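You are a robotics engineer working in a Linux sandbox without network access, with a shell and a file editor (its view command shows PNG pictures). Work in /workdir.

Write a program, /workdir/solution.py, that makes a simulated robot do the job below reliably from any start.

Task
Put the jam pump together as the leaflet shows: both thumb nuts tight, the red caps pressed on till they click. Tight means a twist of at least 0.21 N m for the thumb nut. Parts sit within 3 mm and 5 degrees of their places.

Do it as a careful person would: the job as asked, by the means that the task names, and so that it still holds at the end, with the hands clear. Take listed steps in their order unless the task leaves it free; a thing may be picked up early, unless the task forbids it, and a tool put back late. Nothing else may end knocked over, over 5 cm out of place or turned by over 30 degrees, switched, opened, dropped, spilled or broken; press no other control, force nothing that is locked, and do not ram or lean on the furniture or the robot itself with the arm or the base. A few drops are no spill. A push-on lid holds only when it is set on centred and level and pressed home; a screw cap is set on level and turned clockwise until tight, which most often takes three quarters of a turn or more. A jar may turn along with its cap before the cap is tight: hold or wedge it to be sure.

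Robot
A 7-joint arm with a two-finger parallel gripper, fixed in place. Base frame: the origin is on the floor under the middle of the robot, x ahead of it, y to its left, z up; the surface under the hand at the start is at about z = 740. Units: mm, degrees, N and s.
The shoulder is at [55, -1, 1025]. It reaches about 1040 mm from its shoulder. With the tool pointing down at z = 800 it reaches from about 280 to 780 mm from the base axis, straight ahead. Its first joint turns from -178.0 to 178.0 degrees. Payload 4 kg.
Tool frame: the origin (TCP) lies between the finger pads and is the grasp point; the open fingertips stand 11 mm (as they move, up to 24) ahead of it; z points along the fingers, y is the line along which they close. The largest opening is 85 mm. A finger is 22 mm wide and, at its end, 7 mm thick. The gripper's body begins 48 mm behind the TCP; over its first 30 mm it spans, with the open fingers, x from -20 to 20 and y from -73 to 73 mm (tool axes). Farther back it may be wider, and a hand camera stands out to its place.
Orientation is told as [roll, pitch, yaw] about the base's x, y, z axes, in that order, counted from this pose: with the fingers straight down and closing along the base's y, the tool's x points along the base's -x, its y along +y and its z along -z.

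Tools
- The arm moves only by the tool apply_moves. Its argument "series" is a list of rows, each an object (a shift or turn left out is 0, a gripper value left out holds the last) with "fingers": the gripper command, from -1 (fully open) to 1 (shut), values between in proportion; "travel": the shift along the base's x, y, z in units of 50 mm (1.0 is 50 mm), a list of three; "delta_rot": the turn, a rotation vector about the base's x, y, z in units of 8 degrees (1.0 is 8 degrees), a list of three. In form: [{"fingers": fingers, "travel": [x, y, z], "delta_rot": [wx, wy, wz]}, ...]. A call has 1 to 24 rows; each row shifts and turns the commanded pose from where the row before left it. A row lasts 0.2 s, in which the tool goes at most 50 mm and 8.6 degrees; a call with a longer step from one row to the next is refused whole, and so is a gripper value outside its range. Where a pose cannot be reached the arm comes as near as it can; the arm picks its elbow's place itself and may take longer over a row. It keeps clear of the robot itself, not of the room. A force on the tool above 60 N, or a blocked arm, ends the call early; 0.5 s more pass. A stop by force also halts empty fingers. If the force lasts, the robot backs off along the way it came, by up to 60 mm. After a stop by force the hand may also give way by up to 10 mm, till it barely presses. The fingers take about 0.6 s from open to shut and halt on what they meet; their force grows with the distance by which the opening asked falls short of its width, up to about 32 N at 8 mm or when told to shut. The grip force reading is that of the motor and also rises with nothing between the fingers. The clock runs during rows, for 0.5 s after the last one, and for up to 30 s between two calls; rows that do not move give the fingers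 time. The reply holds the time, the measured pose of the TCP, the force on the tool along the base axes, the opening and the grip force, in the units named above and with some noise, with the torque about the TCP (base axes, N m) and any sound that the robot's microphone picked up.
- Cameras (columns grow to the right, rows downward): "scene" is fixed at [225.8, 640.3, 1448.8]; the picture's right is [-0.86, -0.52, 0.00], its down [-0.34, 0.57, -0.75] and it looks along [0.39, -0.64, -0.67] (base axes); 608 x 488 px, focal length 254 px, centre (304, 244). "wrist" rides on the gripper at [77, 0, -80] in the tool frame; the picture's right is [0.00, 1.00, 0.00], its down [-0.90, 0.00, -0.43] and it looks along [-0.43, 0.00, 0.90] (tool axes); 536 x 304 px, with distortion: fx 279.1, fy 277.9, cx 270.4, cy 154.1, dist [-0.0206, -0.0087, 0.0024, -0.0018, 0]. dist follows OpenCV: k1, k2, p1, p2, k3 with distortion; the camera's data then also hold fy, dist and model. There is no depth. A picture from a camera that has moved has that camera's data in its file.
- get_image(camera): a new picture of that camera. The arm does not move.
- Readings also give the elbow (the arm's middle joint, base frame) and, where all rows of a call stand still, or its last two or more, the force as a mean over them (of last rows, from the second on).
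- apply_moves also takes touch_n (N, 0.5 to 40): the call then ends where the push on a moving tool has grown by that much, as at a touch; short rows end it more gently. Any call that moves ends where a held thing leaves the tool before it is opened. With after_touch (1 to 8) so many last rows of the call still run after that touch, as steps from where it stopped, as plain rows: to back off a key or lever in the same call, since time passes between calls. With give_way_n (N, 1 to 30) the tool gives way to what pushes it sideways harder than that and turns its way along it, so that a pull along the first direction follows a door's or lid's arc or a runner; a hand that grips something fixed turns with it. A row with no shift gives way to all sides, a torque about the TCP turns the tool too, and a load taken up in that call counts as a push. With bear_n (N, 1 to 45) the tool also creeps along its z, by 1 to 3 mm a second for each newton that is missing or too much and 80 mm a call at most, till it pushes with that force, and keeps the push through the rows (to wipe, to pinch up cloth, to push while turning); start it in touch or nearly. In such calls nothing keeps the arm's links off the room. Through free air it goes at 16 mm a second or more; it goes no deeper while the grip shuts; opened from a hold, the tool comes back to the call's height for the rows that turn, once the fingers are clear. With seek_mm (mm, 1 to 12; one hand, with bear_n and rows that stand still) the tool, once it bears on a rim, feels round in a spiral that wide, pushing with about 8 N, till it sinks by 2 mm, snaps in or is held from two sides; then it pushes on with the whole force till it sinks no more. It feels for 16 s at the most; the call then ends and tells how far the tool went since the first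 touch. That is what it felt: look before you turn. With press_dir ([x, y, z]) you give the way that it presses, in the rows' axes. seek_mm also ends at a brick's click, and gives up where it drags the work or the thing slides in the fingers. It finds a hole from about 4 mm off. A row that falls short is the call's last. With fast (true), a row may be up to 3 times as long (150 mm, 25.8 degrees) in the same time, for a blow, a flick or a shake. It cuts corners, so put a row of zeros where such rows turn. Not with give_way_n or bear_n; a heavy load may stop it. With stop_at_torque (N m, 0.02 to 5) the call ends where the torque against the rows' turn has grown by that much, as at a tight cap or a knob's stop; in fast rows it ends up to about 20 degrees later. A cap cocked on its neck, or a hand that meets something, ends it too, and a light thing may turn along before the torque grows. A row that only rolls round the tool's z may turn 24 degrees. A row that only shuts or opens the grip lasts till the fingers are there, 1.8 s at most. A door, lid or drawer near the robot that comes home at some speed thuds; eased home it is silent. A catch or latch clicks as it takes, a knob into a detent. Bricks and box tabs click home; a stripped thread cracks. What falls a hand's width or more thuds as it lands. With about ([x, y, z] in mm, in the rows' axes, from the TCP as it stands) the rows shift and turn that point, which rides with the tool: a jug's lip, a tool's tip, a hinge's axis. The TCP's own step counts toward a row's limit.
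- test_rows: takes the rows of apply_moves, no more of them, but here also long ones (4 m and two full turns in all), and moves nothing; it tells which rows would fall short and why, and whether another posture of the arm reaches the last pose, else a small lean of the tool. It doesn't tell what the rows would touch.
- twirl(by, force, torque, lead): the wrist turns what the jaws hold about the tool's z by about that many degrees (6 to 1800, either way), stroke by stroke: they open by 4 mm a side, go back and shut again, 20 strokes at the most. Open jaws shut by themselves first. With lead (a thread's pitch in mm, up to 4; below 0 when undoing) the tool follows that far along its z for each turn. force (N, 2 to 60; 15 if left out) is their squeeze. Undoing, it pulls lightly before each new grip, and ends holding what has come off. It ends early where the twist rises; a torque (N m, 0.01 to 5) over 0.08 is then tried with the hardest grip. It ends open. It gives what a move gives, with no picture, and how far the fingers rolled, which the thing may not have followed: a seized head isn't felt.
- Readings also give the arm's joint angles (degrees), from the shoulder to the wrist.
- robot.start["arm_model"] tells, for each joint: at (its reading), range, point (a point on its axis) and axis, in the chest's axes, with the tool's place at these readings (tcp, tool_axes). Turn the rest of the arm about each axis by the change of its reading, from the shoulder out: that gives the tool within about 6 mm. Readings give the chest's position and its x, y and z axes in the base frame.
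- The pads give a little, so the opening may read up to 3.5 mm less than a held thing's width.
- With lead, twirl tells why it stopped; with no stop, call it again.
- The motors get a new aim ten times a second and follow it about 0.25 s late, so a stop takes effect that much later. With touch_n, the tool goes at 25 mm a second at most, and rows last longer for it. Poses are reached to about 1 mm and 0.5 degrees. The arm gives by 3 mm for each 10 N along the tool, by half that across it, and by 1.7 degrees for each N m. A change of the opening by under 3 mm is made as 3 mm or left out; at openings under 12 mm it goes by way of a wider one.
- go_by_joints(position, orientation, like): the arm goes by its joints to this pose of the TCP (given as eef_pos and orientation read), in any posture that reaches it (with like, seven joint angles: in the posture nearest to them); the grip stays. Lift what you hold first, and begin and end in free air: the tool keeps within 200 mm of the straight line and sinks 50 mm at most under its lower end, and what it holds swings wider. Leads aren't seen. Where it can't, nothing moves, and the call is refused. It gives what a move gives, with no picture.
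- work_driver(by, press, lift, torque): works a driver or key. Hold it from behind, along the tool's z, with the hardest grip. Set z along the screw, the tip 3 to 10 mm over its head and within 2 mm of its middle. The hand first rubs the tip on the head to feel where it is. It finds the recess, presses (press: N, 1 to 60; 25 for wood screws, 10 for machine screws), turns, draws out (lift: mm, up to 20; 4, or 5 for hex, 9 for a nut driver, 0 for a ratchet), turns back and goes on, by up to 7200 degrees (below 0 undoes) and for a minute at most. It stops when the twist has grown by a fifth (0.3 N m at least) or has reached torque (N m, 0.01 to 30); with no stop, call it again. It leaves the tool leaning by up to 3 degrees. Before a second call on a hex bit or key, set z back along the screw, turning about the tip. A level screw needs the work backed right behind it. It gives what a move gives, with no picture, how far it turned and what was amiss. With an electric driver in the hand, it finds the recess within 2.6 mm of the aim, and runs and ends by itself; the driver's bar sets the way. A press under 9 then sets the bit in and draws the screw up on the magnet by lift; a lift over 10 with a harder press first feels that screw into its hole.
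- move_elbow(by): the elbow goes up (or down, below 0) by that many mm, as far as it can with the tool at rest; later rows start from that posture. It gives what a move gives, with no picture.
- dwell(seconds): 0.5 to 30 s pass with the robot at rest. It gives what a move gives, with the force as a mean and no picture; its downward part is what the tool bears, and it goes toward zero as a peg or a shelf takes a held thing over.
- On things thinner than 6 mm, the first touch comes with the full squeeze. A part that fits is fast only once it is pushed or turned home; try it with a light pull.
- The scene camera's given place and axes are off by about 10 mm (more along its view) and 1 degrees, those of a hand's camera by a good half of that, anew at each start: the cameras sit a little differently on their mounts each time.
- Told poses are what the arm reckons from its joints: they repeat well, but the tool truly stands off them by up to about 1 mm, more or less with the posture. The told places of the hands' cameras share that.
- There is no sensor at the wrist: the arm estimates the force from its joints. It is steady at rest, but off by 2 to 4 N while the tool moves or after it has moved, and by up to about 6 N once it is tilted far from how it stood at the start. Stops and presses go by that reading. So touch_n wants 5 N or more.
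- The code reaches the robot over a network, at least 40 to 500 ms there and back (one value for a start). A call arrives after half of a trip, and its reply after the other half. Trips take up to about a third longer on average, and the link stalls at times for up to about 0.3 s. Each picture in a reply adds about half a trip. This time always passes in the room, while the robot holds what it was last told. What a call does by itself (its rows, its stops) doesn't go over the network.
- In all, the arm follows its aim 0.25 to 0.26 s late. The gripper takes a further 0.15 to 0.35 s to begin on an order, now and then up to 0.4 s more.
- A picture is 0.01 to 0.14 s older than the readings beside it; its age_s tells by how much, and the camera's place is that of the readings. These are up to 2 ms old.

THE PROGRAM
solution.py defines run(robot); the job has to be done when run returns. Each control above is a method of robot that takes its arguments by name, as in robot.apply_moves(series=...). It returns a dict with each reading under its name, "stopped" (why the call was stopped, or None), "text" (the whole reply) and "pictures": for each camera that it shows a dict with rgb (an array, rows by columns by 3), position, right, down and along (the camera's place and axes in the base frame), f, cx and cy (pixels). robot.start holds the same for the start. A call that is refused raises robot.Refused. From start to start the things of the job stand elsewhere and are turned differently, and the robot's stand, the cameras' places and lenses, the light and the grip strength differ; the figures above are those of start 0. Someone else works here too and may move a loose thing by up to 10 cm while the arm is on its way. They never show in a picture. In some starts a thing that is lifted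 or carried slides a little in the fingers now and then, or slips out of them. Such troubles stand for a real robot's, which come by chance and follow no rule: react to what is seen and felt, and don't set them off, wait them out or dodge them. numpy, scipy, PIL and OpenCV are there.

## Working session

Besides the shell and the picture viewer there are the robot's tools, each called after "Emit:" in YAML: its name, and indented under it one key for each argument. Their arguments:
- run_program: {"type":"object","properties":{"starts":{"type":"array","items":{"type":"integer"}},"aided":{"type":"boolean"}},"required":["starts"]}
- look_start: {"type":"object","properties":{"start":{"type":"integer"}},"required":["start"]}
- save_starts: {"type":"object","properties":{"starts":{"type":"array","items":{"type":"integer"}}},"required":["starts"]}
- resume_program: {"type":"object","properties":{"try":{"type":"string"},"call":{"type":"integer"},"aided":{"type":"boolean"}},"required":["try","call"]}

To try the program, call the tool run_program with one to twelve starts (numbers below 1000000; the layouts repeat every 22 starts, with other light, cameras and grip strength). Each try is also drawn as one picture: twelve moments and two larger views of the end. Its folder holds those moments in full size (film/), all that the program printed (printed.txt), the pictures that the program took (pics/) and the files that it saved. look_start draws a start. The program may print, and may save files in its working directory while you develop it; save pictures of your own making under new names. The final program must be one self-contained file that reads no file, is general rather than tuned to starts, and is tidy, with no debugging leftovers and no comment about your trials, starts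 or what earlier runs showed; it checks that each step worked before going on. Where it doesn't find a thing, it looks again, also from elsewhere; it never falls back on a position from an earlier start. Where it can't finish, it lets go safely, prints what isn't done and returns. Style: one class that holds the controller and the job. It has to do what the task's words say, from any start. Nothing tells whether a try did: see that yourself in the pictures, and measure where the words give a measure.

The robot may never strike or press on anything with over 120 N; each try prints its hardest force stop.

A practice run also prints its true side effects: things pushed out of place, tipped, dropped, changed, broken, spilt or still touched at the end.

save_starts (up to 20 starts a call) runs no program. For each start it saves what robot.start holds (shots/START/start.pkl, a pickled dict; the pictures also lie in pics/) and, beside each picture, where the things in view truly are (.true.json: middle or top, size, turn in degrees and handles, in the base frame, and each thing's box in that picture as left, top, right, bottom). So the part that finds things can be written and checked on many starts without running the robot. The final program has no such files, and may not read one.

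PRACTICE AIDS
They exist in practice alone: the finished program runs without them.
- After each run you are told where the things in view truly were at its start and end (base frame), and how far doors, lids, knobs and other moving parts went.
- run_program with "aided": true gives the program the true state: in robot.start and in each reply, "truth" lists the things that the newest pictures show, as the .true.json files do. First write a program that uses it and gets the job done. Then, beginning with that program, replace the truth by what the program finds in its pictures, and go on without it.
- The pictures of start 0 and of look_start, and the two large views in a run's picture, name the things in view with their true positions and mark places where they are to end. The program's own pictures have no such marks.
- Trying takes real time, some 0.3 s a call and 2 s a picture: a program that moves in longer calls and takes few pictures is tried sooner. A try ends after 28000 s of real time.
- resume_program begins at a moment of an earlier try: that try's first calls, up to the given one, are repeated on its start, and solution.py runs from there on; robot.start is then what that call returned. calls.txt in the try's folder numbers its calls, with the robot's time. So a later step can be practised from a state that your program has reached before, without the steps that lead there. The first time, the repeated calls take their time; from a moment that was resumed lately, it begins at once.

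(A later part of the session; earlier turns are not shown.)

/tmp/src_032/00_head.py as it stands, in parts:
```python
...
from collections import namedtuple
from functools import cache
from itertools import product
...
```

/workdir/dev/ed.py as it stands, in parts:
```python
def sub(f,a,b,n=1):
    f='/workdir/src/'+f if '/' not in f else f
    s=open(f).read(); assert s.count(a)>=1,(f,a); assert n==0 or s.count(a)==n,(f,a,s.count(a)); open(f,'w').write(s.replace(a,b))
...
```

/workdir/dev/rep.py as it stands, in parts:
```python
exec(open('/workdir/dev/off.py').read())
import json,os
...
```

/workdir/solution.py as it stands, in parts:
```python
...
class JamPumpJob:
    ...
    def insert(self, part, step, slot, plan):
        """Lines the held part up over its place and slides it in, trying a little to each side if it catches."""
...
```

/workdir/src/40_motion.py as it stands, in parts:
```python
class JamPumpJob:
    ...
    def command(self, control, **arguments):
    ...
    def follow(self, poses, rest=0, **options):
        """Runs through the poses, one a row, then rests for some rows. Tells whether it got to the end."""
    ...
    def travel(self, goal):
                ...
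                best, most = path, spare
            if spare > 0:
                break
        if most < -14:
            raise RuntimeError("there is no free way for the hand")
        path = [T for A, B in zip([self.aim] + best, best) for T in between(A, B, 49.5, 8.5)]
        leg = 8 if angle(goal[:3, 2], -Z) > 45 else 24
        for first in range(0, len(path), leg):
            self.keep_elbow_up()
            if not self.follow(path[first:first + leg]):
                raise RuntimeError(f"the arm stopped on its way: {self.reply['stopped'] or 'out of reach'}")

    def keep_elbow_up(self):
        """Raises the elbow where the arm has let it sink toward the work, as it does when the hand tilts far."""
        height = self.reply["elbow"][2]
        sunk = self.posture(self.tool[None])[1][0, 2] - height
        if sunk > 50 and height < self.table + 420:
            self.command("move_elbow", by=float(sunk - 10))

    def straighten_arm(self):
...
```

Emit:
run_program:
  starts: [216]
  aided: true

```text
start 216: the program ran to its end; ended at 107 s after 39 calls; force stops 0; side effects: none; picture: runs/035_start216/film.png
truly, at the start (base frame, mm): seat plate middle [626.0, 0.0, 759.0], turned -90.0 degrees; clamp plate middle [714.0, 0.0, 759.0], turned -90.0 degrees; yoke bar middle [686.0, -204.0, 752.0], turned 137.0 degrees; check valve middle [526.0, 398.0, 754.0], turned -119.0 degrees; cylinder middle [589.0, 171.0, 764.0], turned -17.0 degrees; piston middle [631.0, 310.0, 802.0], turned -90.0 degrees; check valve middle [578.0, 374.0, 754.0], turned -107.0 degrees; cylinder middle [387.0, 268.0, 775.0], turned 141.0 degrees; piston middle [631.0, 250.0, 802.0], turned -90.0 degrees; check valve middle [714.0, 315.0, 754.0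], turned -13.0 degrees; cylinder middle [426.0, 123.0, 757.0], turned 86.0 degrees; piston middle [633.0, 191.0, 802.0], turned -87.0 degrees; rod cap middle [463.0, -314.0, 748.0], turned 158.0 degrees; rod cap middle [375.0, -51.0, 748.0], turned 43.0 degrees; rod cap middle [616.0, -391.0, 748.0], turned -175.0 degrees; thumb nut middle [493.0, -201.0, 753.0], turned 31.0 degrees
truly, at the end (base frame, mm): seat plate middle [626.0, 0.0, 759.0], turned -90.0 degrees; clamp plate middle [714.0, 0.0, 759.0], turned -90.0 degrees; yoke bar middle [686.0, -204.0, 752.0], turned 137.0 degrees; check valve middle [526.0, 398.0, 754.0], turned -119.0 degrees; cylinder middle [589.0, 171.0, 764.0], turned -17.0 degrees; piston middle [631.0, 310.0, 802.0], turned -90.0 degrees; check valve middle [578.0, 374.0, 754.0], turned -107.0 degrees; cylinder middle [387.0, 268.0, 775.0], turned 141.0 degrees; piston middle [631.0, 250.0, 802.0], turned -90.0 degrees; check valve middle [714.0, 315.0, 754.0], turned -13.0 degrees; cylinder middle [426.0, 123.0, 757.0], turned 86.0 degrees; piston middle [633.0, 191.0, 802.0], turned -87.0 degrees; rod cap middle [463.0, -314.0, 748.0], turned 158.0 degrees; rod cap middle [375.0, -51.0, 748.0], turned 43.0 degrees; rod cap middle [616.0, -391.0, 748.0], turned -175.0 degrees; thumb nut middle [493.0, -201.0, 753.0], turned 31.0 degrees
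go_by 0 10.1 [32, 11, 0, 123, 47, 43, -49] 1438 1438 206.7 
apply 12 13.1 [-34, 33, 2, 121, 38, 6, 33] 1378 1379 394.2 
apply 19 17.4 [-42, 33, -3, 121, -34, 5, -37] 1378 1379 21.7 
apply 9 19.8 [-64, 41, -7, 110, -52, 31, -61] 1344 1345 40.5 
apply 9 22.2 [-41, 33, -2, 120, -32, 7, -39] 1378 1379 42.3 
apply 19 26.5 [-34, 33, 3, 121, 38, 5, 33] 1377 1377 23.0 
apply 5 28.1 [-31, 18, -8, 101, 17, 48, 16] 1425 1426 184.5 
apply 6 30.0 [-44, 0, -3, 134, -12, 17, 22] 1446 1446 120.1 
apply 6 31.7 [-53, 17, 3, 104, -24, 46, 7] 1426 1427 116.4 
apply 7 33.7 [-32, 28, -1, 129, -44, 5, -34] 1395 1395 215.0 
apply 21 38.5 [-28, 28, 2, 129, 35, 5, 44] 1396 1396 24.6 
apply 8 40.6 [4, 38, 12, 118, 49, 31, 52] 1355 1357 44.9 
apply 2 41.6 [2, 40, 14, 118, 51, 28, 52] 1347 1350 22.4 
apply 8 43.8 [9, 48, 27, 108, 30, 36, 10] 1303 1318 36.0 
apply 8 45.9 [15, 61, 43, 98, 10, 46, -32] 1228 1277 36.6 
apply 8 48.1 [17, 76, 60, 87, -8, 59, -77] 1120 1228 38.0 
apply 5 49.6 [16, 85, 68, 81, -16, 67, -101] 1059 1200 19.5 
apply 2 50.6 [16, 84, 68, 81, -16, 67, -101] 1060 1201 0.8 
apply 23 55.8 [77, 15, 54, 125, 32, 34, -32] 1430 1438 432.8 
go_by 0 59.0 [33, 11, 0, 123, 47, 43, -49] 1438 1438 0.5 
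apply 12 62.0 [-35, 33, 1, 121, 37, 6, 34] 1378 1379 394.7 
apply 19 66.3 [-42, 33, -3, 121, -34, 5, -36] 1378 1379 21.9 
apply 9 68.7 [-63, 41, -7, 110, -52, 31, -61] 1344 1346 40.1 
apply 9 71.0 [-41, 33, -2, 120, -32, 7, -39] 1378 1378 42.1 
apply 19 75.4 [-33, 33, 4, 121, 38, 5, 32] 1377 1377 22.7 
apply 5 77.0 [-31, 18, -8, 102, 17, 47, 17] 1426 1426 181.5 
apply 6 78.9 [-44, 0, -3, 134, -12, 16, 22] 1446 1446 121.6 
apply 6 80.6 [-54, 17, 2, 104, -24, 46, 7] 1426 1427 117.1 
apply 7 82.7 [-32, 29, -1, 129, -43, 5, -35] 1394 1395 215.6 
apply 21 87.5 [-27, 28, 3, 130, 36, 4, 43] 1396 1396 24.0 
apply 8 89.6 [3, 38, 12, 118, 50, 31, 51] 1356 1358 43.1 
apply 2 90.6 [1, 40, 13, 118, 51, 28, 51] 1348 1351 22.0 
apply 8 92.8 [9, 48, 27, 108, 30, 36, 10] 1305 1320 36.1 
apply 8 94.9 [15, 60, 43, 98, 10, 46, -33] 1231 1279 36.5 
apply 8 97.1 [17, 76, 60, 87, -8, 58, -77] 1123 1230 38.3 
move_ 97 99.3 [0, 63, 24, 86, 31, 64, -108] 1215 1229 0.8 
apply 5 100.9 [2, 69, 33, 80, 23, 68, -131] 1171 1200 19.5 
apply 2 101.9 [2, 69, 33, 80, 23, 68, -131] 1172 1201 0.8 
apply 23 107.0 [28, 11, -5, 124, 49, 44, -51] 1438 1438 433.3
```

```bash
cd /workdir; cp /tmp/solution_032.py solution.py; d=$(ls -d runs/*_start216 | tail -1); cat $d/printed.txt; head -30 $d/elbow.txt
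```

```text
go_by 0 10.1 [32, 11, 0, 123, 47, 43, -49] 1438 1438 206.7 
apply 12 13.1 [-34, 33, 2, 121, 38, 6, 33] 1378 1379 394.2 
apply 19 17.4 [-42, 33, -3, 121, -34, 5, -37] 1378 1379 21.7 
apply 9 19.8 [-64, 41, -7, 110, -52, 31, -61] 1344 1345 40.5 
apply 9 22.2 [-41, 33, -2, 120, -32, 7, -39] 1378 1379 42.3 
apply 19 26.5 [-34, 33, 3, 121, 38, 5, 33] 1377 1377 23.0 
apply 5 28.1 [-31, 18, -8, 101, 17, 48, 16] 1425 1426 184.5 
apply 6 30.0 [-44, 0, -3, 134, -12, 17, 22] 1446 1446 120.1 
apply 6 31.7 [-53, 17, 3, 104, -24, 46, 7] 1426 1427 116.4 
apply 7 33.7 [-32, 28, -1, 129, -44, 5, -34] 1395 1395 215.0 
apply 21 38.5 [-28, 28, 2, 129, 35, 5, 44] 1396 1396 24.6 
apply 8 40.6 [4, 38, 12, 118, 49, 31, 52] 1355 1357 44.9 
apply 2 41.6 [2, 40, 14, 118, 51, 28, 52] 1347 1350 22.4 
apply 8 43.8 [9, 48, 27, 108, 30, 36, 10] 1303 1318 36.0 
apply 8 45.9 [15, 61, 43, 98, 10, 46, -32] 1228 1277 36.6 
apply 8 48.1 [17, 76, 60, 87, -8, 59, -77] 1120 1228 38.0 
apply 5 49.6 [16, 85, 68, 81, -16, 67, -101] 1059 1200 19.5 
apply 2 50.6 [16, 84, 68, 81, -16, 67, -101] 1060 1201 0.8 
apply 23 55.8 [77, 15, 54, 125, 32, 34, -32] 1430 1438 432.8 
go_by 0 59.0 [33, 11, 0, 123, 47, 43, -49] 1438 1438 0.5 
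apply 12 62.0 [-35, 33, 1, 121, 37, 6, 34] 1378 1379 394.7 
apply 19 66.3 [-42, 33, -3, 121, -34, 5, -36] 1378 1379 21.9 
apply 9 68.7 [-63, 41, -7, 110, -52, 31, -61] 1344 1346 40.1 
apply 9 71.0 [-41, 33, -2, 120, -32, 7, -39] 1378 1378 42.1 
apply 19 75.4 [-33, 33, 4, 121, 38, 5, 32] 1377 1377 22.7 
apply 5 77.0 [-31, 18, -8, 102, 17, 47, 17] 1426 1426 181.5 
apply 6 78.9 [-44, 0, -3, 134, -12, 16, 22] 1446 1446 121.6 
apply 6 80.6 [-54, 17, 2, 104, -24, 46, 7] 1426 1427 117.1 
apply 7 82.7 [-32, 29, -1, 129, -43, 5, -35] 1394 1395 215.6 
apply 21 87.5 [-27, 28, 3, 130, 36, 4, 43] 1396 1396 24.0 
apply 8 89.6 [3, 38, 12, 118, 50, 31, 51] 1356 1358 43.1 
apply 2 90.6 [1, 40, 13, 118, 51, 28, 51] 1348 1351 22.0 
apply 8 92.8 [9, 48, 27, 108, 30, 36, 10] 1305 1320 36.1 
apply 8 94.9 [15, 60, 43, 98, 10, 46, -33] 1231 1279 36.5 
apply 8 97.1 [17, 76, 60, 87, -8, 58, -77] 1123 1230 38.3 
move_ 97 99.3 [0, 63, 24, 86, 31, 64, -108] 1215 1229 0.8 
apply 5 100.9 [2, 69, 33, 80, 23, 68, -131] 1171 1200 19.5 
apply 2 101.9 [2, 69, 33, 80, 23, 68, -131] 1172 1201 0.8 
apply 23 107.0 [28, 11, -5, 124, 49, 44, -51] 1438 1438 433.3 
t: 99.3
eef_pos: [418.4, -316.9, 789.7]
orientation: [33.9, 46.5, 91.5]
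force: [-1.3, 1.9, -1.7]
ft_torque: [-0.25, -0.07, 0.2]
finger_gap: 18.0
gripper_force: 0.1
joint angles: [0.1, 62.8, 23.9, 86.3, 30.6, 64.0, -108.2]
elbow: [435.0, -5.0, 1214.8]
chest position: [0.2, -0.0, 1025.0]
chest axes: [[1.0, 0.0, 0.0], [0.0, 1.0, 0.0], [0.0, 0.0, 1.0]]
```

```bash
cd /workdir; cat > /tmp/e.py <<'EOF'
import sys; sys.path.insert(0,'/workdir/dev')
from ed import *
sub('40_motion.py','''            self.keep_elbow_up()
            if not self.follow(path[first:first + leg]):
                raise RuntimeError(f"the arm stopped on its way: {self.reply['stopped'] or 'out of reach'}")
''','''            arrived = self.follow(path[first:first + leg])
            reason = self.reply["stopped"] or "out of reach"
            self.keep_elbow_up()
            if not arrived:
                raise RuntimeError(f"the arm stopped on its way: {reason}")
''')
sub('40_motion.py','''        if sunk > 50 and height < self.table + 420:
            self.command("move_elbow", by=float(sunk - 10))
''','''        if sunk > 40 and height < self.table + 520:
            with suppress(RuntimeError):
                self.command("move_elbow", by=float(min(sunk - 10, 150)))
''')
sub('00_head.py','from functools import cache','from contextlib import suppress\nfrom functools import cache')
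EOF
python3 /tmp/e.py; dev/build.sh; python3 -c "import solution"; awk 'length>120{print FILENAME": "FNR}' solution.py; diff /tmp/solution_032.py solution.py; cp -r src /tmp/src_036; cp solution.py /tmp/solution_036.py
```

```text
1865 solution.py
6a7
> from contextlib import suppress
1002,1003c1003,1017
<         if not self.follow(path):
<             raise RuntimeError(f"the arm stopped on its way: {self.reply['stopped'] or 'out of reach'}")
---
>         leg = 8 if angle(goal[:3, 2], -Z) > 45 else 24
>         for first in range(0, len(path), leg):
>             arrived = self.follow(path[first:first + leg])
>             reason = self.reply["stopped"] or "out of reach"
>             self.keep_elbow_up()
>             if not arrived:
>                 raise RuntimeError(f"the arm stopped on its way: {reason}")
> 
>     def keep_elbow_up(self):
>         """Raises the elbow where the arm has let it sink toward the work, as it does when the hand tilts far."""
>         height = self.reply["elbow"][2]
>         sunk = self.posture(self.tool[None])[1][0, 2] - height
>         if sunk > 40 and height < self.table + 520:
>             with suppress(RuntimeError):
>                 self.command("move_elbow", by=float(min(sunk - 10, 150)))
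```

Emit:
run_program:
  starts: [216,208,209,210,212,213,214,217,218,219,220,238]

```text
start 216: the program ran to its end; ended at 1314 s after 741 calls; force stops 0; side effects: none; picture: runs/036_start216/film.png
truly, at the start (base frame, mm): seat plate middle [626.0, 0.0, 759.0], turned -90.0 degrees; clamp plate middle [714.0, 0.0, 759.0], turned -90.0 degrees; yoke bar middle [686.0, -204.0, 752.0], turned 137.0 degrees; check valve middle [526.0, 398.0, 754.0], turned -119.0 degrees; cylinder middle [589.0, 171.0, 764.0], turned -17.0 degrees; piston middle [631.0, 310.0, 802.0], turned -90.0 degrees; check valve middle [578.0, 374.0, 754.0], turned -107.0 degrees; cylinder middle [387.0, 268.0, 775.0], turned 141.0 degrees; piston middle [631.0, 250.0, 802.0], turned -90.0 degrees; check valve middle [714.0, 315.0, 754.0], turned -13.0 degrees; cylinder middle [426.0, 123.0, 757.0], turned 86.0 degrees; piston middle [633.0, 191.0, 802.0], turned -87.0 degrees; rod cap middle [463.0, -314.0, 748.0], turned 158.0 degrees; rod cap middle [375.0, -51.0, 748.0], turned 43.0 degrees; rod cap middle [616.0, -391.0, 748.0], turned -175.0 degrees; thumb nut middle [493.0, -201.0, 753.0], turned 31.0 degrees
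truly, at the end (base frame, mm): seat plate middle [526.0, 1.0, 791.0], turned -90.0 degrees; clamp plate middle [525.0, 0.0, 861.0], turned -90.0 degrees; yoke bar middle [526.0, 0.0, 896.0], turned 90.0 degrees; cylinder middle [526.0, 1.0, 821.0], turned 148.0 degrees; cylinder middle [526.0, -48.0, 821.0], turned 94.0 degrees; cylinder middle [526.0, 50.0, 821.0], turned 105.0 degrees; rod cap middle [526.0, 1.0, 911.0], turned 128.0 degrees; rod cap middle [525.0, 50.0, 911.0], turned 62.0 degrees; rod cap middle [526.0, -49.0, 911.0], turned 157.0 degrees; thumb nut middle [525.0, 98.0, 876.0], turned 151.0 degrees; thumb nut middle [525.0, -98.0, 876.0], turned -173.0 degrees; plate rest middle [670.0, 0.0, 747.0], turned -90.0 degrees; parts board middle [597.0, -269.0, 743.0], turned -80.0 degrees; leaflet middle [866.0, -66.0, 873.0], turned -89.0 degrees; peg board middle [565.0, 250.0, 752.0], turned -90.0 degrees
While trying to fit a cylinder: the part slipped out of the fingers.
While trying to fit a rod cap: the part slipped out of the fingers.
The jam pump is together, the nuts are tight and the caps have clicked.

start 208: the program ran to its end; ended at 1237 s after 701 calls; force stops 0; side effects: none; picture: runs/036_start208/film.png
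truly, at the start (base frame, mm): seat plate middle [398.0, -565.0, 759.0], turned -139.0 degrees; clamp plate middle [455.0, -631.0, 759.0], turned -139.0 degrees; yoke bar middle [-10.0, -717.0, 746.0], turned -108.0 degrees; check valve middle [712.0, -444.0, 754.0], turned -127.0 degrees; cylinder middle [398.0, -185.0, 775.0], turned 127.0 degrees; piston middle [630.0, -333.0, 802.0], turned -135.0 degrees; check valve middle [469.0, -94.0, 754.0], turned -19.0 degrees; cylinder middle [430.0, -382.0, 781.0], turned 131.0 degrees; piston middle [588.0, -375.0, 802.0], turned -135.0 degrees; check valve middle [559.0, -482.0, 754.0], turned -50.0 degrees; cylinder middle [361.0, -333.0, 775.0], turned -59.0 degrees; piston middle [545.0, -418.0, 802.0], turned -135.0 degrees; rod cap middle [273.0, -402.0, 748.0], turned 124.0 degrees; rod cap middle [318.0, -830.0, 748.0], turned -170.0 degrees; rod cap middle [237.0, -422.0, 748.0], turned 174.0 degrees; thumb nut middle [141.0, -590.0, 756.0], turned 82.0 degrees
truly, at the end (base frame, mm): seat plate middle [335.0, -478.0, 791.0], turned -135.0 degrees; clamp plate middle [335.0, -478.0, 861.0], turned -135.0 degrees; yoke bar middle [336.0, -478.0, 896.0], turned -135.0 degrees; cylinder middle [300.0, -512.0, 821.0], turned 83.0 degrees; cylinder middle [336.0, -477.0, 821.0], turned 116.0 degrees; cylinder middle [370.0, -443.0, 821.0], turned -28.0 degrees; rod cap middle [370.0, -443.0, 911.0], turned 124.0 degrees; rod cap middle [300.0, -512.0, 911.0], turned -141.0 degrees; rod cap middle [336.0, -478.0, 911.0], turned 175.0 degrees; thumb nut middle [405.0, -408.0, 876.0], turned 87.0 degrees; thumb nut middle [267.0, -547.0, 876.0], turned -76.0 degrees; plate rest middle [427.0, -598.0, 747.0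], turned -139.0 degrees; parts board middle [190.0, -663.0, 743.0], turned -140.0 degrees; leaflet middle [582.0, -724.0, 873.0], turned -135.0 degrees; peg board middle [541.0, -329.0, 752.0], turned -135.0 degrees
The jam pump is together, the nuts are tight and the caps have clicked.

start 209: the program ran to its end; ended at 1124 s after 635 calls; force stops 0; side effects: none; picture: runs/036_start209/film.png
truly, at the start (base frame, mm): seat plate middle [478.0, -478.0, 759.0], turned -135.0 degrees; clamp plate middle [540.0, -540.0, 759.0], turned -135.0 degrees; yoke bar middle [201.0, -515.0, 749.0], turned 33.0 degrees; cylinder middle [564.0, -27.0, 775.0], turned -25.0 degrees; piston middle [701.0, -262.0, 802.0], turned -135.0 degrees; cylinder middle [808.0, -355.0, 775.0], turned 84.0 degrees; piston middle [658.0, -305.0, 802.0], turned -135.0 degrees; check valve middle [432.0, -270.0, 754.0], turned 25.0 degrees; cylinder middle [484.0, -188.0, 758.0], turned 37.0 degrees; piston middle [616.0, -347.0, 802.0], turned -135.0 degrees; rod cap middle [334.0, -353.0, 748.0], turned 25.0 degrees; rod cap middle [241.0, -339.0, 748.0], turned 175.0 degrees; rod cap middle [299.0, -556.0, 754.0], turned -44.0 degrees; thumb nut middle [356.0, -558.0, 750.0], turned -48.0 degrees; thumb nut middle [89.0, -533.0, 750.0], turned -29.0 degrees; parts board middle [264.0, -621.0, 743.0], turned -135.0 degrees
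truly, at the end (base frame, mm): seat plate middle [407.0, -407.0, 791.0], turned -135.0 degrees; clamp plate middle [407.0, -406.0, 861.0], turned -135.0 degrees; yoke bar middle [407.0, -407.0, 896.0], turned 45.0 degrees; cylinder middle [371.0, -442.0, 821.0], turned -69.0 degrees; cylinder middle [406.0, -406.0, 821.0], turned 129.0 degrees; cylinder middle [442.0, -371.0, 821.0], turned -84.0 degrees; rod cap middle [442.0, -371.0, 911.0], turned 40.0 degrees; rod cap middle [407.0, -407.0, 911.0], turned -170.0 degrees; rod cap middle [371.0, -442.0, 911.0], turned -23.0 degrees; thumb nut middle [476.0, -337.0, 876.0], turned -72.0 degrees; thumb nut middle [337.0, -476.0, 876.0], turned -36.0 degrees; plate rest middle [509.0, -509.0, 747.0], turned -135.0 degrees; parts board middle [264.0, -621.0, 743.0], turned -135.0 degrees; leaflet middle [653.0, -653.0, 873.0], turned -135.0 degrees; peg board middle [612.0, -258.0, 752.0], turned -135.0 degrees
The jam pump is together, the nuts are tight and the caps have clicked.

start 210: the program ran to its end; ended at 1318 s after 700 calls; force stops 0; side effects: none; picture: runs/036_start210/film.png
truly, at the start (base frame, mm): seat plate middle [618.0, 119.0, 759.0], turned -90.0 degrees; clamp plate middle [706.0, 119.0, 759.0], turned -90.0 degrees; yoke bar middle [467.0, -107.0, 752.0], turned -48.0 degrees; check valve middle [586.0, 386.0, 760.0], turned -157.0 degrees; cylinder middle [486.0, 466.0, 775.0], turned -59.0 degrees; piston middle [631.0, 410.0, 802.0], turned -90.0 degrees; check valve middle [691.0, 305.0, 754.0], turned 120.0 degrees; cylinder middle [364.0, 196.0, 775.0], turned 40.0 degrees; piston middle [631.0, 350.0, 802.0], turned -90.0 degrees; check valve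 middle [543.0, 330.0, 760.0], turned 89.0 degrees; cylinder middle [383.0, 296.0, 775.0], turned -133.0 degrees; piston middle [631.0, 290.0, 802.0], turned -90.0 degrees; rod cap middle [372.0, 62.0, 748.0], turned -37.0 degrees; rod cap middle [489.0, -207.0, 754.0], turned 39.0 degrees; thumb nut middle [753.0, -121.0, 750.0], turned -34.0 degrees; thumb nut middle [419.0, 16.0, 750.0], turned -172.0 degrees
truly, at the end (base frame, mm): seat plate middle [525.0, 100.0, 791.0], turned -90.0 degrees; clamp plate middle [525.0, 100.0, 861.0], turned -90.0 degrees; yoke bar middle [526.0, 101.0, 896.0], turned -90.0 degrees; cylinder middle [525.0, 50.0, 821.0], turned -119.0 degrees; cylinder middle [525.0, 150.0, 821.0], turned -20.0 degrees; cylinder middle [526.0, 100.0, 821.0], turned 152.0 degrees; rod cap middle [525.0, 150.0, 911.0], turned -37.0 degrees; rod cap middle [525.0, 50.0, 911.0], turned -172.0 degrees; rod cap middle [526.0, 100.0, 911.0], turned 84.0 degrees; thumb nut middle [525.0, 2.0, 876.0], turned -49.0 degrees; thumb nut middle [525.0, 198.0, 876.0], turned -171.0 degrees; plate rest middle [662.0, 119.0, 747.0], turned -90.0 degrees; parts board middle [553.0, -163.0, 743.0], turned -99.0 degrees; leaflet middle [866.0, 182.0, 873.0], turned -90.0 degrees; peg board middle [565.0, 350.0, 752.0], turned -90.0 degrees
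The jam pump is together, the nuts are tight and the caps have clicked.

start 212: the program ran to its end; ended at 1518 s after 725 calls; force stops 0; side effects: none; picture: runs/036_start212/film.png
truly, at the start (base frame, mm): seat plate middle [120.0, -632.0, 759.0], turned 177.0 degrees; clamp plate middle [116.0, -720.0, 759.0], turned 177.0 degrees; yoke bar middle [-243.0, -516.0, 746.0], turned -126.0 degrees; check valve middle [366.0, -402.0, 754.0], turned 138.0 degrees; cylinder middle [423.0, -539.0, 781.0], turned 96.0 degrees; piston middle [460.0, -631.0, 802.0], turned -180.0 degrees; check valve middle [506.0, -370.0, 754.0], turned 106.0 degrees; cylinder middle [297.0, -726.0, 775.0], turned 87.0 degrees; piston middle [400.0, -631.0, 802.0], turned -180.0 degrees; check valve middle [534.0, -571.0, 754.0], turned 77.0 degrees; cylinder middle [422.0, -706.0, 775.0], turned -173.0 degrees; piston middle [340.0, -631.0, 802.0], turned -180.0 degrees; rod cap middle [213.0, -444.0, 748.0], turned -52.0 degrees; rod cap middle [-26.0, -492.0, 754.0], turned 50.0 degrees; rod cap middle [-196.0, -680.0, 748.0], turned -161.0 degrees; thumb nut middle [112.0, -328.0, 750.0], turned 29.0 degrees
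truly, at the end (base frame, mm): seat plate middle [150.0, -525.0, 791.0], turned 180.0 degrees; clamp plate middle [151.0, -526.0, 861.0], turned 180.0 degrees; yoke bar middle [151.0, -526.0, 896.0], turned 0.0 degrees; cylinder middle [151.0, -524.0, 821.0], turned -134.0 degrees; cylinder middle [201.0, -525.0, 821.0], turned 109.0 degrees; cylinder middle [100.0, -525.0, 821.0], turned -129.0 degrees; rod cap middle [201.0, -526.0, 911.0], turned -68.0 degrees; rod cap middle [151.0, -525.0, 912.0], turned 68.0 degrees; rod cap middle [101.0, -525.0, 911.0], turned -131.0 degrees; thumb nut middle [52.0, -525.0, 876.0], turned -31.0 degrees; thumb nut middle [248.0, -525.0, 876.0], turned -1.0 degrees; plate rest middle [119.0, -671.0, 747.0], turned 178.0 degrees; parts board middle [-100.0, -565.0, 743.0], turned -180.0 degrees; leaflet middle [150.0, -874.0, 873.0], turned 180.0 degrees; peg board middle [400.0, -565.0, 752.0], turned 180.0 degrees
While trying to fit a check valve: the part is no longer where it was.
While trying to fit a cylinder: the part slipped out of the fingers.
While trying to fit a cylinder: the part slipped out of the fingers.
While trying to fit a clamp plate: the part slipped out of the fingers.
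The jam pump is together, the nuts are tight and the caps have clicked.

start 213: the program ran to its end; ended at 1170 s after 679 calls; force stops 0; side effects: none; picture: runs/036_start213/film.png
truly, at the start (base frame, mm): seat plate middle [441.0, -513.0, 759.0], turned -139.0 degrees; clamp plate middle [499.0, -579.0, 759.0], turned -139.0 degrees; yoke bar middle [322.0, -732.0, 751.0], turned -169.0 degrees; check valve middle [720.0, -242.0, 754.0], turned 108.0 degrees; cylinder middle [654.0, -200.0, 757.0], turned 136.0 degrees; piston middle [666.0, -312.0, 802.0], turned -134.0 degrees; check valve middle [292.0, -226.0, 754.0], turned -164.0 degrees; cylinder middle [535.0, -352.0, 781.0], turned 45.0 degrees; piston middle [624.0, -355.0, 802.0], turned -134.0 degrees; check valve middle [690.0, -414.0, 754.0], turned -134.0 degrees; cylinder middle [599.0, -127.0, 775.0], turned 91.0 degrees; piston middle [582.0, -398.0, 802.0], turned -134.0 degrees; rod cap middle [346.0, -631.0, 748.0], turned -75.0 degrees; rod cap middle [314.0, -321.0, 748.0], turned -168.0 degrees; thumb nut middle [305.0, -405.0, 750.0], turned -39.0 degrees; thumb nut middle [147.0, -473.0, 750.0], turned -8.0 degrees
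truly, at the end (base frame, mm): seat plate middle [371.0, -442.0, 791.0], turned -135.0 degrees; clamp plate middle [371.0, -442.0, 861.0], turned -135.0 degrees; yoke bar middle [372.0, -442.0, 896.0], turned -135.0 degrees; cylinder middle [335.0, -476.0, 821.0], turned -29.0 degrees; cylinder middle [407.0, -406.0, 821.0], turned 0.0 degrees; cylinder middle [370.0, -442.0, 821.0], turned 61.0 degrees; rod cap middle [336.0, -476.0, 911.0], turned -15.0 degrees; rod cap middle [371.0, -442.0, 911.0], turned -59.0 degrees; rod cap middle [407.0, -407.0, 911.0], turned 139.0 degrees; thumb nut middle [440.0, -373.0, 876.0], turned -22.0 degrees; thumb nut middle [302.0, -511.0, 876.0], turned -24.0 degrees; plate rest middle [470.0, -546.0, 747.0], turned -139.0 degrees; parts board middle [223.0, -681.0, 743.0], turned -123.0 degrees; leaflet middle [618.0, -689.0, 873.0], turned -135.0 degrees; peg board middle [576.0, -309.0, 752.0], turned -134.0 degrees
While trying to fit a cylinder: the part is no longer where it was.
While trying to fit a rod cap: the part is not seen in its place.
The jam pump is together, the nuts are tight and the caps have clicked.

start 214: the program ran to its end; ended at 1127 s after 646 calls; force stops 0; side effects: none; picture: runs/036_start214/film.png
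truly, at the start (base frame, mm): seat plate middle [622.0, 53.0, 759.0], turned -92.0 degrees; clamp plate middle [710.0, 51.0, 759.0], turned -92.0 degrees; yoke bar middle [734.0, -164.0, 746.0], turned -95.0 degrees; check valve middle [717.0, 360.0, 754.0], turned -61.0 degrees; cylinder middle [369.0, 18.0, 775.0], turned 3.0 degrees; piston middle [612.0, 363.0, 802.0], turned -89.0 degrees; check valve middle [678.0, 262.0, 754.0], turned 106.0 degrees; cylinder middle [554.0, 438.0, 775.0], turned -83.0 degrees; piston middle [613.0, 303.0, 802.0], turned -89.0 degrees; check valve middle [416.0, 81.0, 754.0], turned 71.0 degrees; cylinder middle [404.0, 415.0, 775.0], turned 48.0 degrees; piston middle [614.0, 243.0, 802.0], turned -89.0 degrees; rod cap middle [415.0, -108.0, 748.0], turned -174.0 degrees; rod cap middle [517.0, -172.0, 754.0], turned 148.0 degrees; rod cap middle [587.0, -349.0, 748.0], turned 25.0 degrees; thumb nut middle [399.0, -62.0, 750.0], turned 27.0 degrees
truly, at the end (base frame, mm): seat plate middle [525.0, 50.0, 791.0], turned -90.0 degrees; clamp plate middle [525.0, 50.0, 861.0], turned -90.0 degrees; yoke bar middle [526.0, 50.0, 896.0], turned -90.0 degrees; cylinder middle [525.0, 100.0, 821.0], turned 18.0 degrees; cylinder middle [525.0, 0.0, 821.0], turned -83.0 degrees; cylinder middle [524.0, 49.0, 821.0], turned 3.0 degrees; rod cap middle [525.0, 100.0, 911.0], turned -139.0 degrees; rod cap middle [525.0, 50.0, 911.0], turned 178.0 degrees; rod cap middle [525.0, 0.0, 911.0], turned 55.0 degrees; thumb nut middle [525.0, 148.0, 876.0], turned 30.0 degrees; thumb nut middle [525.0, -48.0, 876.0], turned -111.0 degrees; plate rest middle [666.0, 52.0, 747.0], turned -92.0 degrees; parts board middle [565.0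, -200.0, 743.0], turned -90.0 degrees; leaflet middle [874.0, 50.0, 873.0], turned -90.0 degrees; peg board middle [547.0, 302.0, 752.0], turned -89.0 degrees
The jam pump is together, the nuts are tight and the caps have clicked.

start 217: the program ran to its end; ended at 1536 s after 852 calls; force stops 0; side effects: none; picture: runs/036_start217/film.png
truly, at the start (base frame, mm): seat plate middle [407.0, -549.0, 759.0], turned -135.0 degrees; clamp plate middle [470.0, -611.0, 759.0], turned -135.0 degrees; yoke bar middle [99.0, -830.0, 746.0], turned 166.0 degrees; check valve middle [284.0, -303.0, 754.0], turned -14.0 degrees; cylinder middle [588.0, -457.0, 775.0], turned 80.0 degrees; piston middle [622.0, -320.0, 802.0], turned -149.0 degrees; check valve middle [542.0, -238.0, 760.0], turned 44.0 degrees; cylinder middle [631.0, -187.0, 757.0], turned 121.0 degrees; piston middle [570.0, -351.0, 802.0], turned -149.0 degrees; check valve middle [635.0, -408.0, 754.0], turned -119.0 degrees; cylinder middle [715.0, -442.0, 775.0], turned -49.0 degrees; piston middle [519.0, -382.0, 802.0], turned -149.0 degrees; rod cap middle [296.0, -599.0, 749.0], turned 45.0 degrees; rod cap middle [256.0, -487.0, 751.0], turned 87.0 degrees; rod cap middle [67.0, -666.0, 751.0], turned 170.0 degrees; thumb nut middle [88.0, -502.0, 750.0], turned -37.0 degrees
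truly, at the end (base frame, mm): seat plate middle [337.0, -477.0, 791.0], turned -135.0 degrees; clamp plate middle [336.0, -478.0, 861.0], turned -135.0 degrees; yoke bar middle [336.0, -477.0, 896.0], turned -135.0 degrees; cylinder middle [373.0, -441.0, 821.0], turned 60.0 degrees; cylinder middle [337.0, -477.0, 821.0], turned 0.0 degrees; cylinder middle [300.0, -512.0, 821.0], turned 11.0 degrees; rod cap middle [301.0, -513.0, 911.0], turned -87.0 degrees; rod cap middle [372.0, -442.0, 911.0], turned 179.0 degrees; rod cap middle [337.0, -477.0, 911.0], turned 74.0 degrees; thumb nut middle [267.0, -547.0, 876.0], turned -45.0 degrees; thumb nut middle [405.0, -408.0, 876.0], turned 39.0 degrees; plate rest middle [439.0, -579.0, 747.0], turned -136.0 degrees; parts board middle [187.0, -712.0, 743.0], turned -137.0 degrees; leaflet middle [582.0, -724.0, 873.0], turned -135.0 degrees
While trying to fit a thumb nut: the part is no longer where it was.
While trying to fit a rod cap: the part is not seen in its place.
While trying to fit a rod cap: the part is no longer where it was.
While trying to fit a rod cap: the part is no longer where it was.
While trying to fit a rod cap: the part slipped out of the fingers.
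While trying to fit a rod cap: the part is not seen in its place.
The jam pump is together, the nuts are tight and the caps have clicked.

start 218: the program ran to its end; ended at 1087 s after 631 calls; force stops 0; side effects: none; picture: runs/036_start218/film.png
truly, at the start (base frame, mm): seat plate middle [549.0, -407.0, 759.0], turned -135.0 degrees; clamp plate middle [611.0, -470.0, 759.0], turned -135.0 degrees; yoke bar middle [193.0, -613.0, 746.0], turned 102.0 degrees; check valve middle [635.0, -14.0, 754.0], turned 33.0 degrees; cylinder middle [498.0, -75.0, 775.0], turned -147.0 degrees; piston middle [771.0, -192.0, 802.0], turned -135.0 degrees; check valve middle [561.0, -165.0, 751.0], turned -123.0 degrees; cylinder middle [780.0, -85.0, 775.0], turned -110.0 degrees; piston middle [729.0, -234.0, 802.0], turned -135.0 degrees; check valve middle [738.0, -382.0, 754.0], turned -21.0 degrees; cylinder middle [773.0, -330.0, 775.0], turned 164.0 degrees; piston middle [687.0, -277.0, 802.0], turned -135.0 degrees; rod cap middle [458.0, -219.0, 748.0], turned 171.0 degrees; rod cap middle [308.0, -365.0, 748.0], turned 44.0 degrees; thumb nut middle [264.0, -332.0, 750.0], turned 8.0 degrees; thumb nut middle [191.0, -368.0, 750.0], turned 8.0 degrees
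truly, at the end (base frame, mm): seat plate middle [478.0, -336.0, 791.0], turned -135.0 degrees; clamp plate middle [478.0, -336.0, 861.0], turned -135.0 degrees; yoke bar middle [478.0, -336.0, 896.0], turned -135.0 degrees; cylinder middle [512.0, -300.0, 821.0], turned -163.0 degrees; cylinder middle [442.0, -371.0, 821.0], turned -169.0 degrees; cylinder middle [478.0, -337.0, 821.0], turned 164.0 degrees; rod cap middle [478.0, -337.0, 911.0], turned 156.0 degrees; rod cap middle [442.0, -371.0, 911.0], turned 9.0 degrees; rod cap middle [513.0, -301.0, 911.0], turned 60.0 degrees; thumb nut middle [547.0, -267.0, 876.0], turned 14.0 degrees; thumb nut middle [408.0, -405.0, 876.0], turned -13.0 degrees; plate rest middle [580.0, -439.0, 747.0], turned -135.0 degrees; parts board middle [384.0, -591.0, 743.0], turned -144.0 degrees; leaflet middle [727.0, -576.0, 873.0], turned -135.0 degrees; peg board middle [682.0, -188.0, 752.0], turned -135.0 degrees
The jam pump is together, the nuts are tight and the caps have clicked.

start 219: the program ran to its end; ended at 1199 s after 674 calls; force stops 0; side effects: none; picture: runs/036_start219/film.png
truly, at the start (base frame, mm): seat plate middle [681.0, 10.0, 759.0], turned -93.0 degrees; clamp plate middle [769.0, 6.0, 759.0], turned -93.0 degrees; yoke bar middle [758.0, -290.0, 750.0], turned -145.0 degrees; check valve middle [634.0, 135.0, 751.0], turned 93.0 degrees; cylinder middle [352.0, 193.0, 775.0], turned -137.0 degrees; piston middle [681.0, 310.0, 802.0], turned -90.0 degrees; check valve middle [753.0, 172.0, 754.0], turned -102.0 degrees; cylinder middle [799.0, 370.0, 775.0], turned 24.0 degrees; piston middle [681.0, 250.0, 802.0], turned -90.0 degrees; check valve middle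 [773.0, 295.0, 754.0], turned 57.0 degrees; cylinder middle [578.0, 185.0, 781.0], turned -123.0 degrees; piston middle [681.0, 190.0, 802.0], turned -90.0 degrees; rod cap middle [672.0, -215.0, 754.0], turned 111.0 degrees; rod cap middle [451.0, -384.0, 748.0], turned -137.0 degrees; rod cap middle [493.0, -359.0, 748.0], turned -163.0 degrees; thumb nut middle [443.0, -254.0, 750.0], turned 34.0 degrees
truly, at the end (base frame, mm): seat plate middle [575.0, 0.0, 791.0], turned -90.0 degrees; clamp plate middle [575.0, 0.0, 861.0], turned -90.0 degrees; yoke bar middle [575.0, 0.0, 896.0], turned -89.0 degrees; cylinder middle [576.0, 0.0, 821.0], turned -123.0 degrees; cylinder middle [576.0, -50.0, 821.0], turned -36.0 degrees; cylinder middle [575.0, 49.0, 821.0], turned -92.0 degrees; piston middle [575.0, 49.0, 854.0], turned -104.0 degrees; rod cap middle [575.0, 49.0, 912.0], turned 142.0 degrees; rod cap middle [576.0, -50.0, 911.0], turned -93.0 degrees; rod cap middle [576.0, 0.0, 911.0], turned -118.0 degrees; thumb nut middle [575.0, 98.0, 876.0], turned 40.0 degrees; thumb nut middle [575.0, -98.0, 876.0], turned -94.0 degrees; plate rest middle [725.0, 8.0, 747.0], turned -93.0 degrees; parts board middle [629.0, -250.0, 743.0], turned -90.0 degrees; leaflet middle [924.0, 0.0, 873.0], turned -90.0 degrees; peg board middle [615.0, 250.0, 752.0], turned -90.0 degrees
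While trying to fit a yoke bar: the part slipped out of the fingers.
The jam pump is together, the nuts are tight and the caps have clicked.

start 220: the program ran to its end; ended at 1194 s after 664 calls; force stops 0; side effects: none; picture: runs/036_start220/film.png
truly, at the start (base frame, mm): seat plate middle [484.0, -472.0, 759.0], turned -138.0 degrees; clamp plate middle [543.0, -538.0, 759.0], turned -138.0 degrees; yoke bar middle [403.0, -713.0, 746.0], turned 35.0 degrees; check valve middle [755.0, -224.0, 754.0], turned 62.0 degrees; cylinder middle [752.0, -351.0, 775.0], turned -7.0 degrees; piston middle [701.0, -262.0, 802.0], turned -135.0 degrees; check valve middle [671.0, -407.0, 754.0], turned -43.0 degrees; cylinder middle [541.0, -102.0, 775.0], turned 49.0 degrees; piston middle [658.0, -305.0, 802.0], turned -135.0 degrees; check valve middle [484.0, -51.0, 754.0], turned 106.0 degrees; cylinder middle [504.0, -270.0, 775.0], turned -74.0 degrees; piston middle [616.0, -347.0, 802.0], turned -135.0 degrees; rod cap middle [381.0, -264.0, 748.0], turned -4.0 degrees; rod cap middle [343.0, -360.0, 748.0], turned -65.0 degrees; rod cap middle [299.0, -480.0, 754.0], turned 64.0 degrees; thumb nut middle [59.0, -482.0, 750.0], turned -23.0 degrees
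truly, at the end (base frame, mm): seat plate middle [407.0, -407.0, 791.0], turned -135.0 degrees; clamp plate middle [407.0, -407.0, 861.0], turned -135.0 degrees; yoke bar middle [407.0, -407.0, 896.0], turned 44.0 degrees; cylinder middle [372.0, -442.0, 821.0], turned -96.0 degrees; cylinder middle [407.0, -407.0, 821.0], turned 4.0 degrees; cylinder middle [443.0, -372.0, 821.0], turned -103.0 degrees; rod cap middle [407.0, -408.0, 911.0], turned -19.0 degrees; rod cap middle [443.0, -372.0, 911.0], turned -80.0 degrees; rod cap middle [372.0, -442.0, 911.0], turned 94.0 degrees; thumb nut middle [337.0, -476.0, 876.0], turned -17.0 degrees; thumb nut middle [476.0, -337.0, 876.0], turned 84.0 degrees; plate rest middle [513.0, -505.0, 747.0], turned -138.0 degrees; parts board middle [258.0, -612.0, 743.0], turned -135.0 degrees; leaflet middle [653.0, -653.0, 873.0], turned -135.0 degrees; peg board middle [612.0, -258.0, 752.0], turned -135.0 degrees
The jam pump is together, the nuts are tight and the caps have clicked.

start 238: the program ran to its end; ended at 1257 s after 718 calls; force stops 0; side effects: none; picture: runs/036_start238/film.png
truly, at the start (base frame, mm): seat plate middle [626.0, 0.0, 759.0], turned -90.0 degrees; clamp plate middle [714.0, 0.0, 759.0], turned -90.0 degrees; yoke bar middle [686.0, -204.0, 752.0], turned 137.0 degrees; check valve middle [526.0, 398.0, 754.0], turned -119.0 degrees; cylinder middle [589.0, 171.0, 764.0], turned -17.0 degrees; piston middle [631.0, 310.0, 802.0], turned -90.0 degrees; check valve middle [578.0, 374.0, 754.0], turned -107.0 degrees; cylinder middle [387.0, 268.0, 775.0], turned 141.0 degrees; piston middle [631.0, 250.0, 802.0], turned -90.0 degrees; check valve middle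 [714.0, 315.0, 754.0], turned -13.0 degrees; cylinder middle [426.0, 123.0, 757.0], turned 86.0 degrees; piston middle [633.0, 191.0, 802.0], turned -87.0 degrees; rod cap middle [463.0, -314.0, 748.0], turned 158.0 degrees; rod cap middle [375.0, -51.0, 748.0], turned 43.0 degrees; rod cap middle [616.0, -391.0, 748.0], turned -175.0 degrees; thumb nut middle [493.0, -201.0, 753.0], turned 31.0 degrees
truly, at the end (base frame, mm): seat plate middle [525.0, 1.0, 791.0], turned -90.0 degrees; clamp plate middle [526.0, -1.0, 861.0], turned -90.0 degrees; yoke bar middle [526.0, 0.0, 896.0], turned 90.0 degrees; cylinder middle [526.0, 1.0, 821.0], turned 148.0 degrees; cylinder middle [525.0, -49.0, 821.0], turned 65.0 degrees; cylinder middle [525.0, 50.0, 821.0], turned 105.0 degrees; piston middle [526.0, 50.0, 854.0], turned -103.0 degrees; rod cap middle [526.0, 0.0, 912.0], turned -65.0 degrees; rod cap middle [526.0, 50.0, 912.0], turned 58.0 degrees; rod cap middle [526.0, -50.0, 911.0], turned -145.0 degrees; thumb nut middle [525.0, 98.0, 876.0], turned -45.0 degrees; thumb nut middle [525.0, -98.0, 876.0], turned -148.0 degrees; plate rest middle [670.0, 0.0, 747.0], turned -90.0 degrees; parts board middle [597.0, -269.0, 743.0], turned -80.0 degrees; leaflet middle [866.0, -66.0, 873.0], turned -89.0 degrees; peg board middle [565.0, 250.0, 752.0], turned -90.0 degrees
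The jam pump is together, the nuts are tight and the caps have clicked.
```

```bash
cd /workdir && cmp solution.py /tmp/solution_036.py && echo same && python3 -m py_compile solution.py && wc -l solution.py
```

```text
same
1865 solution.py
```

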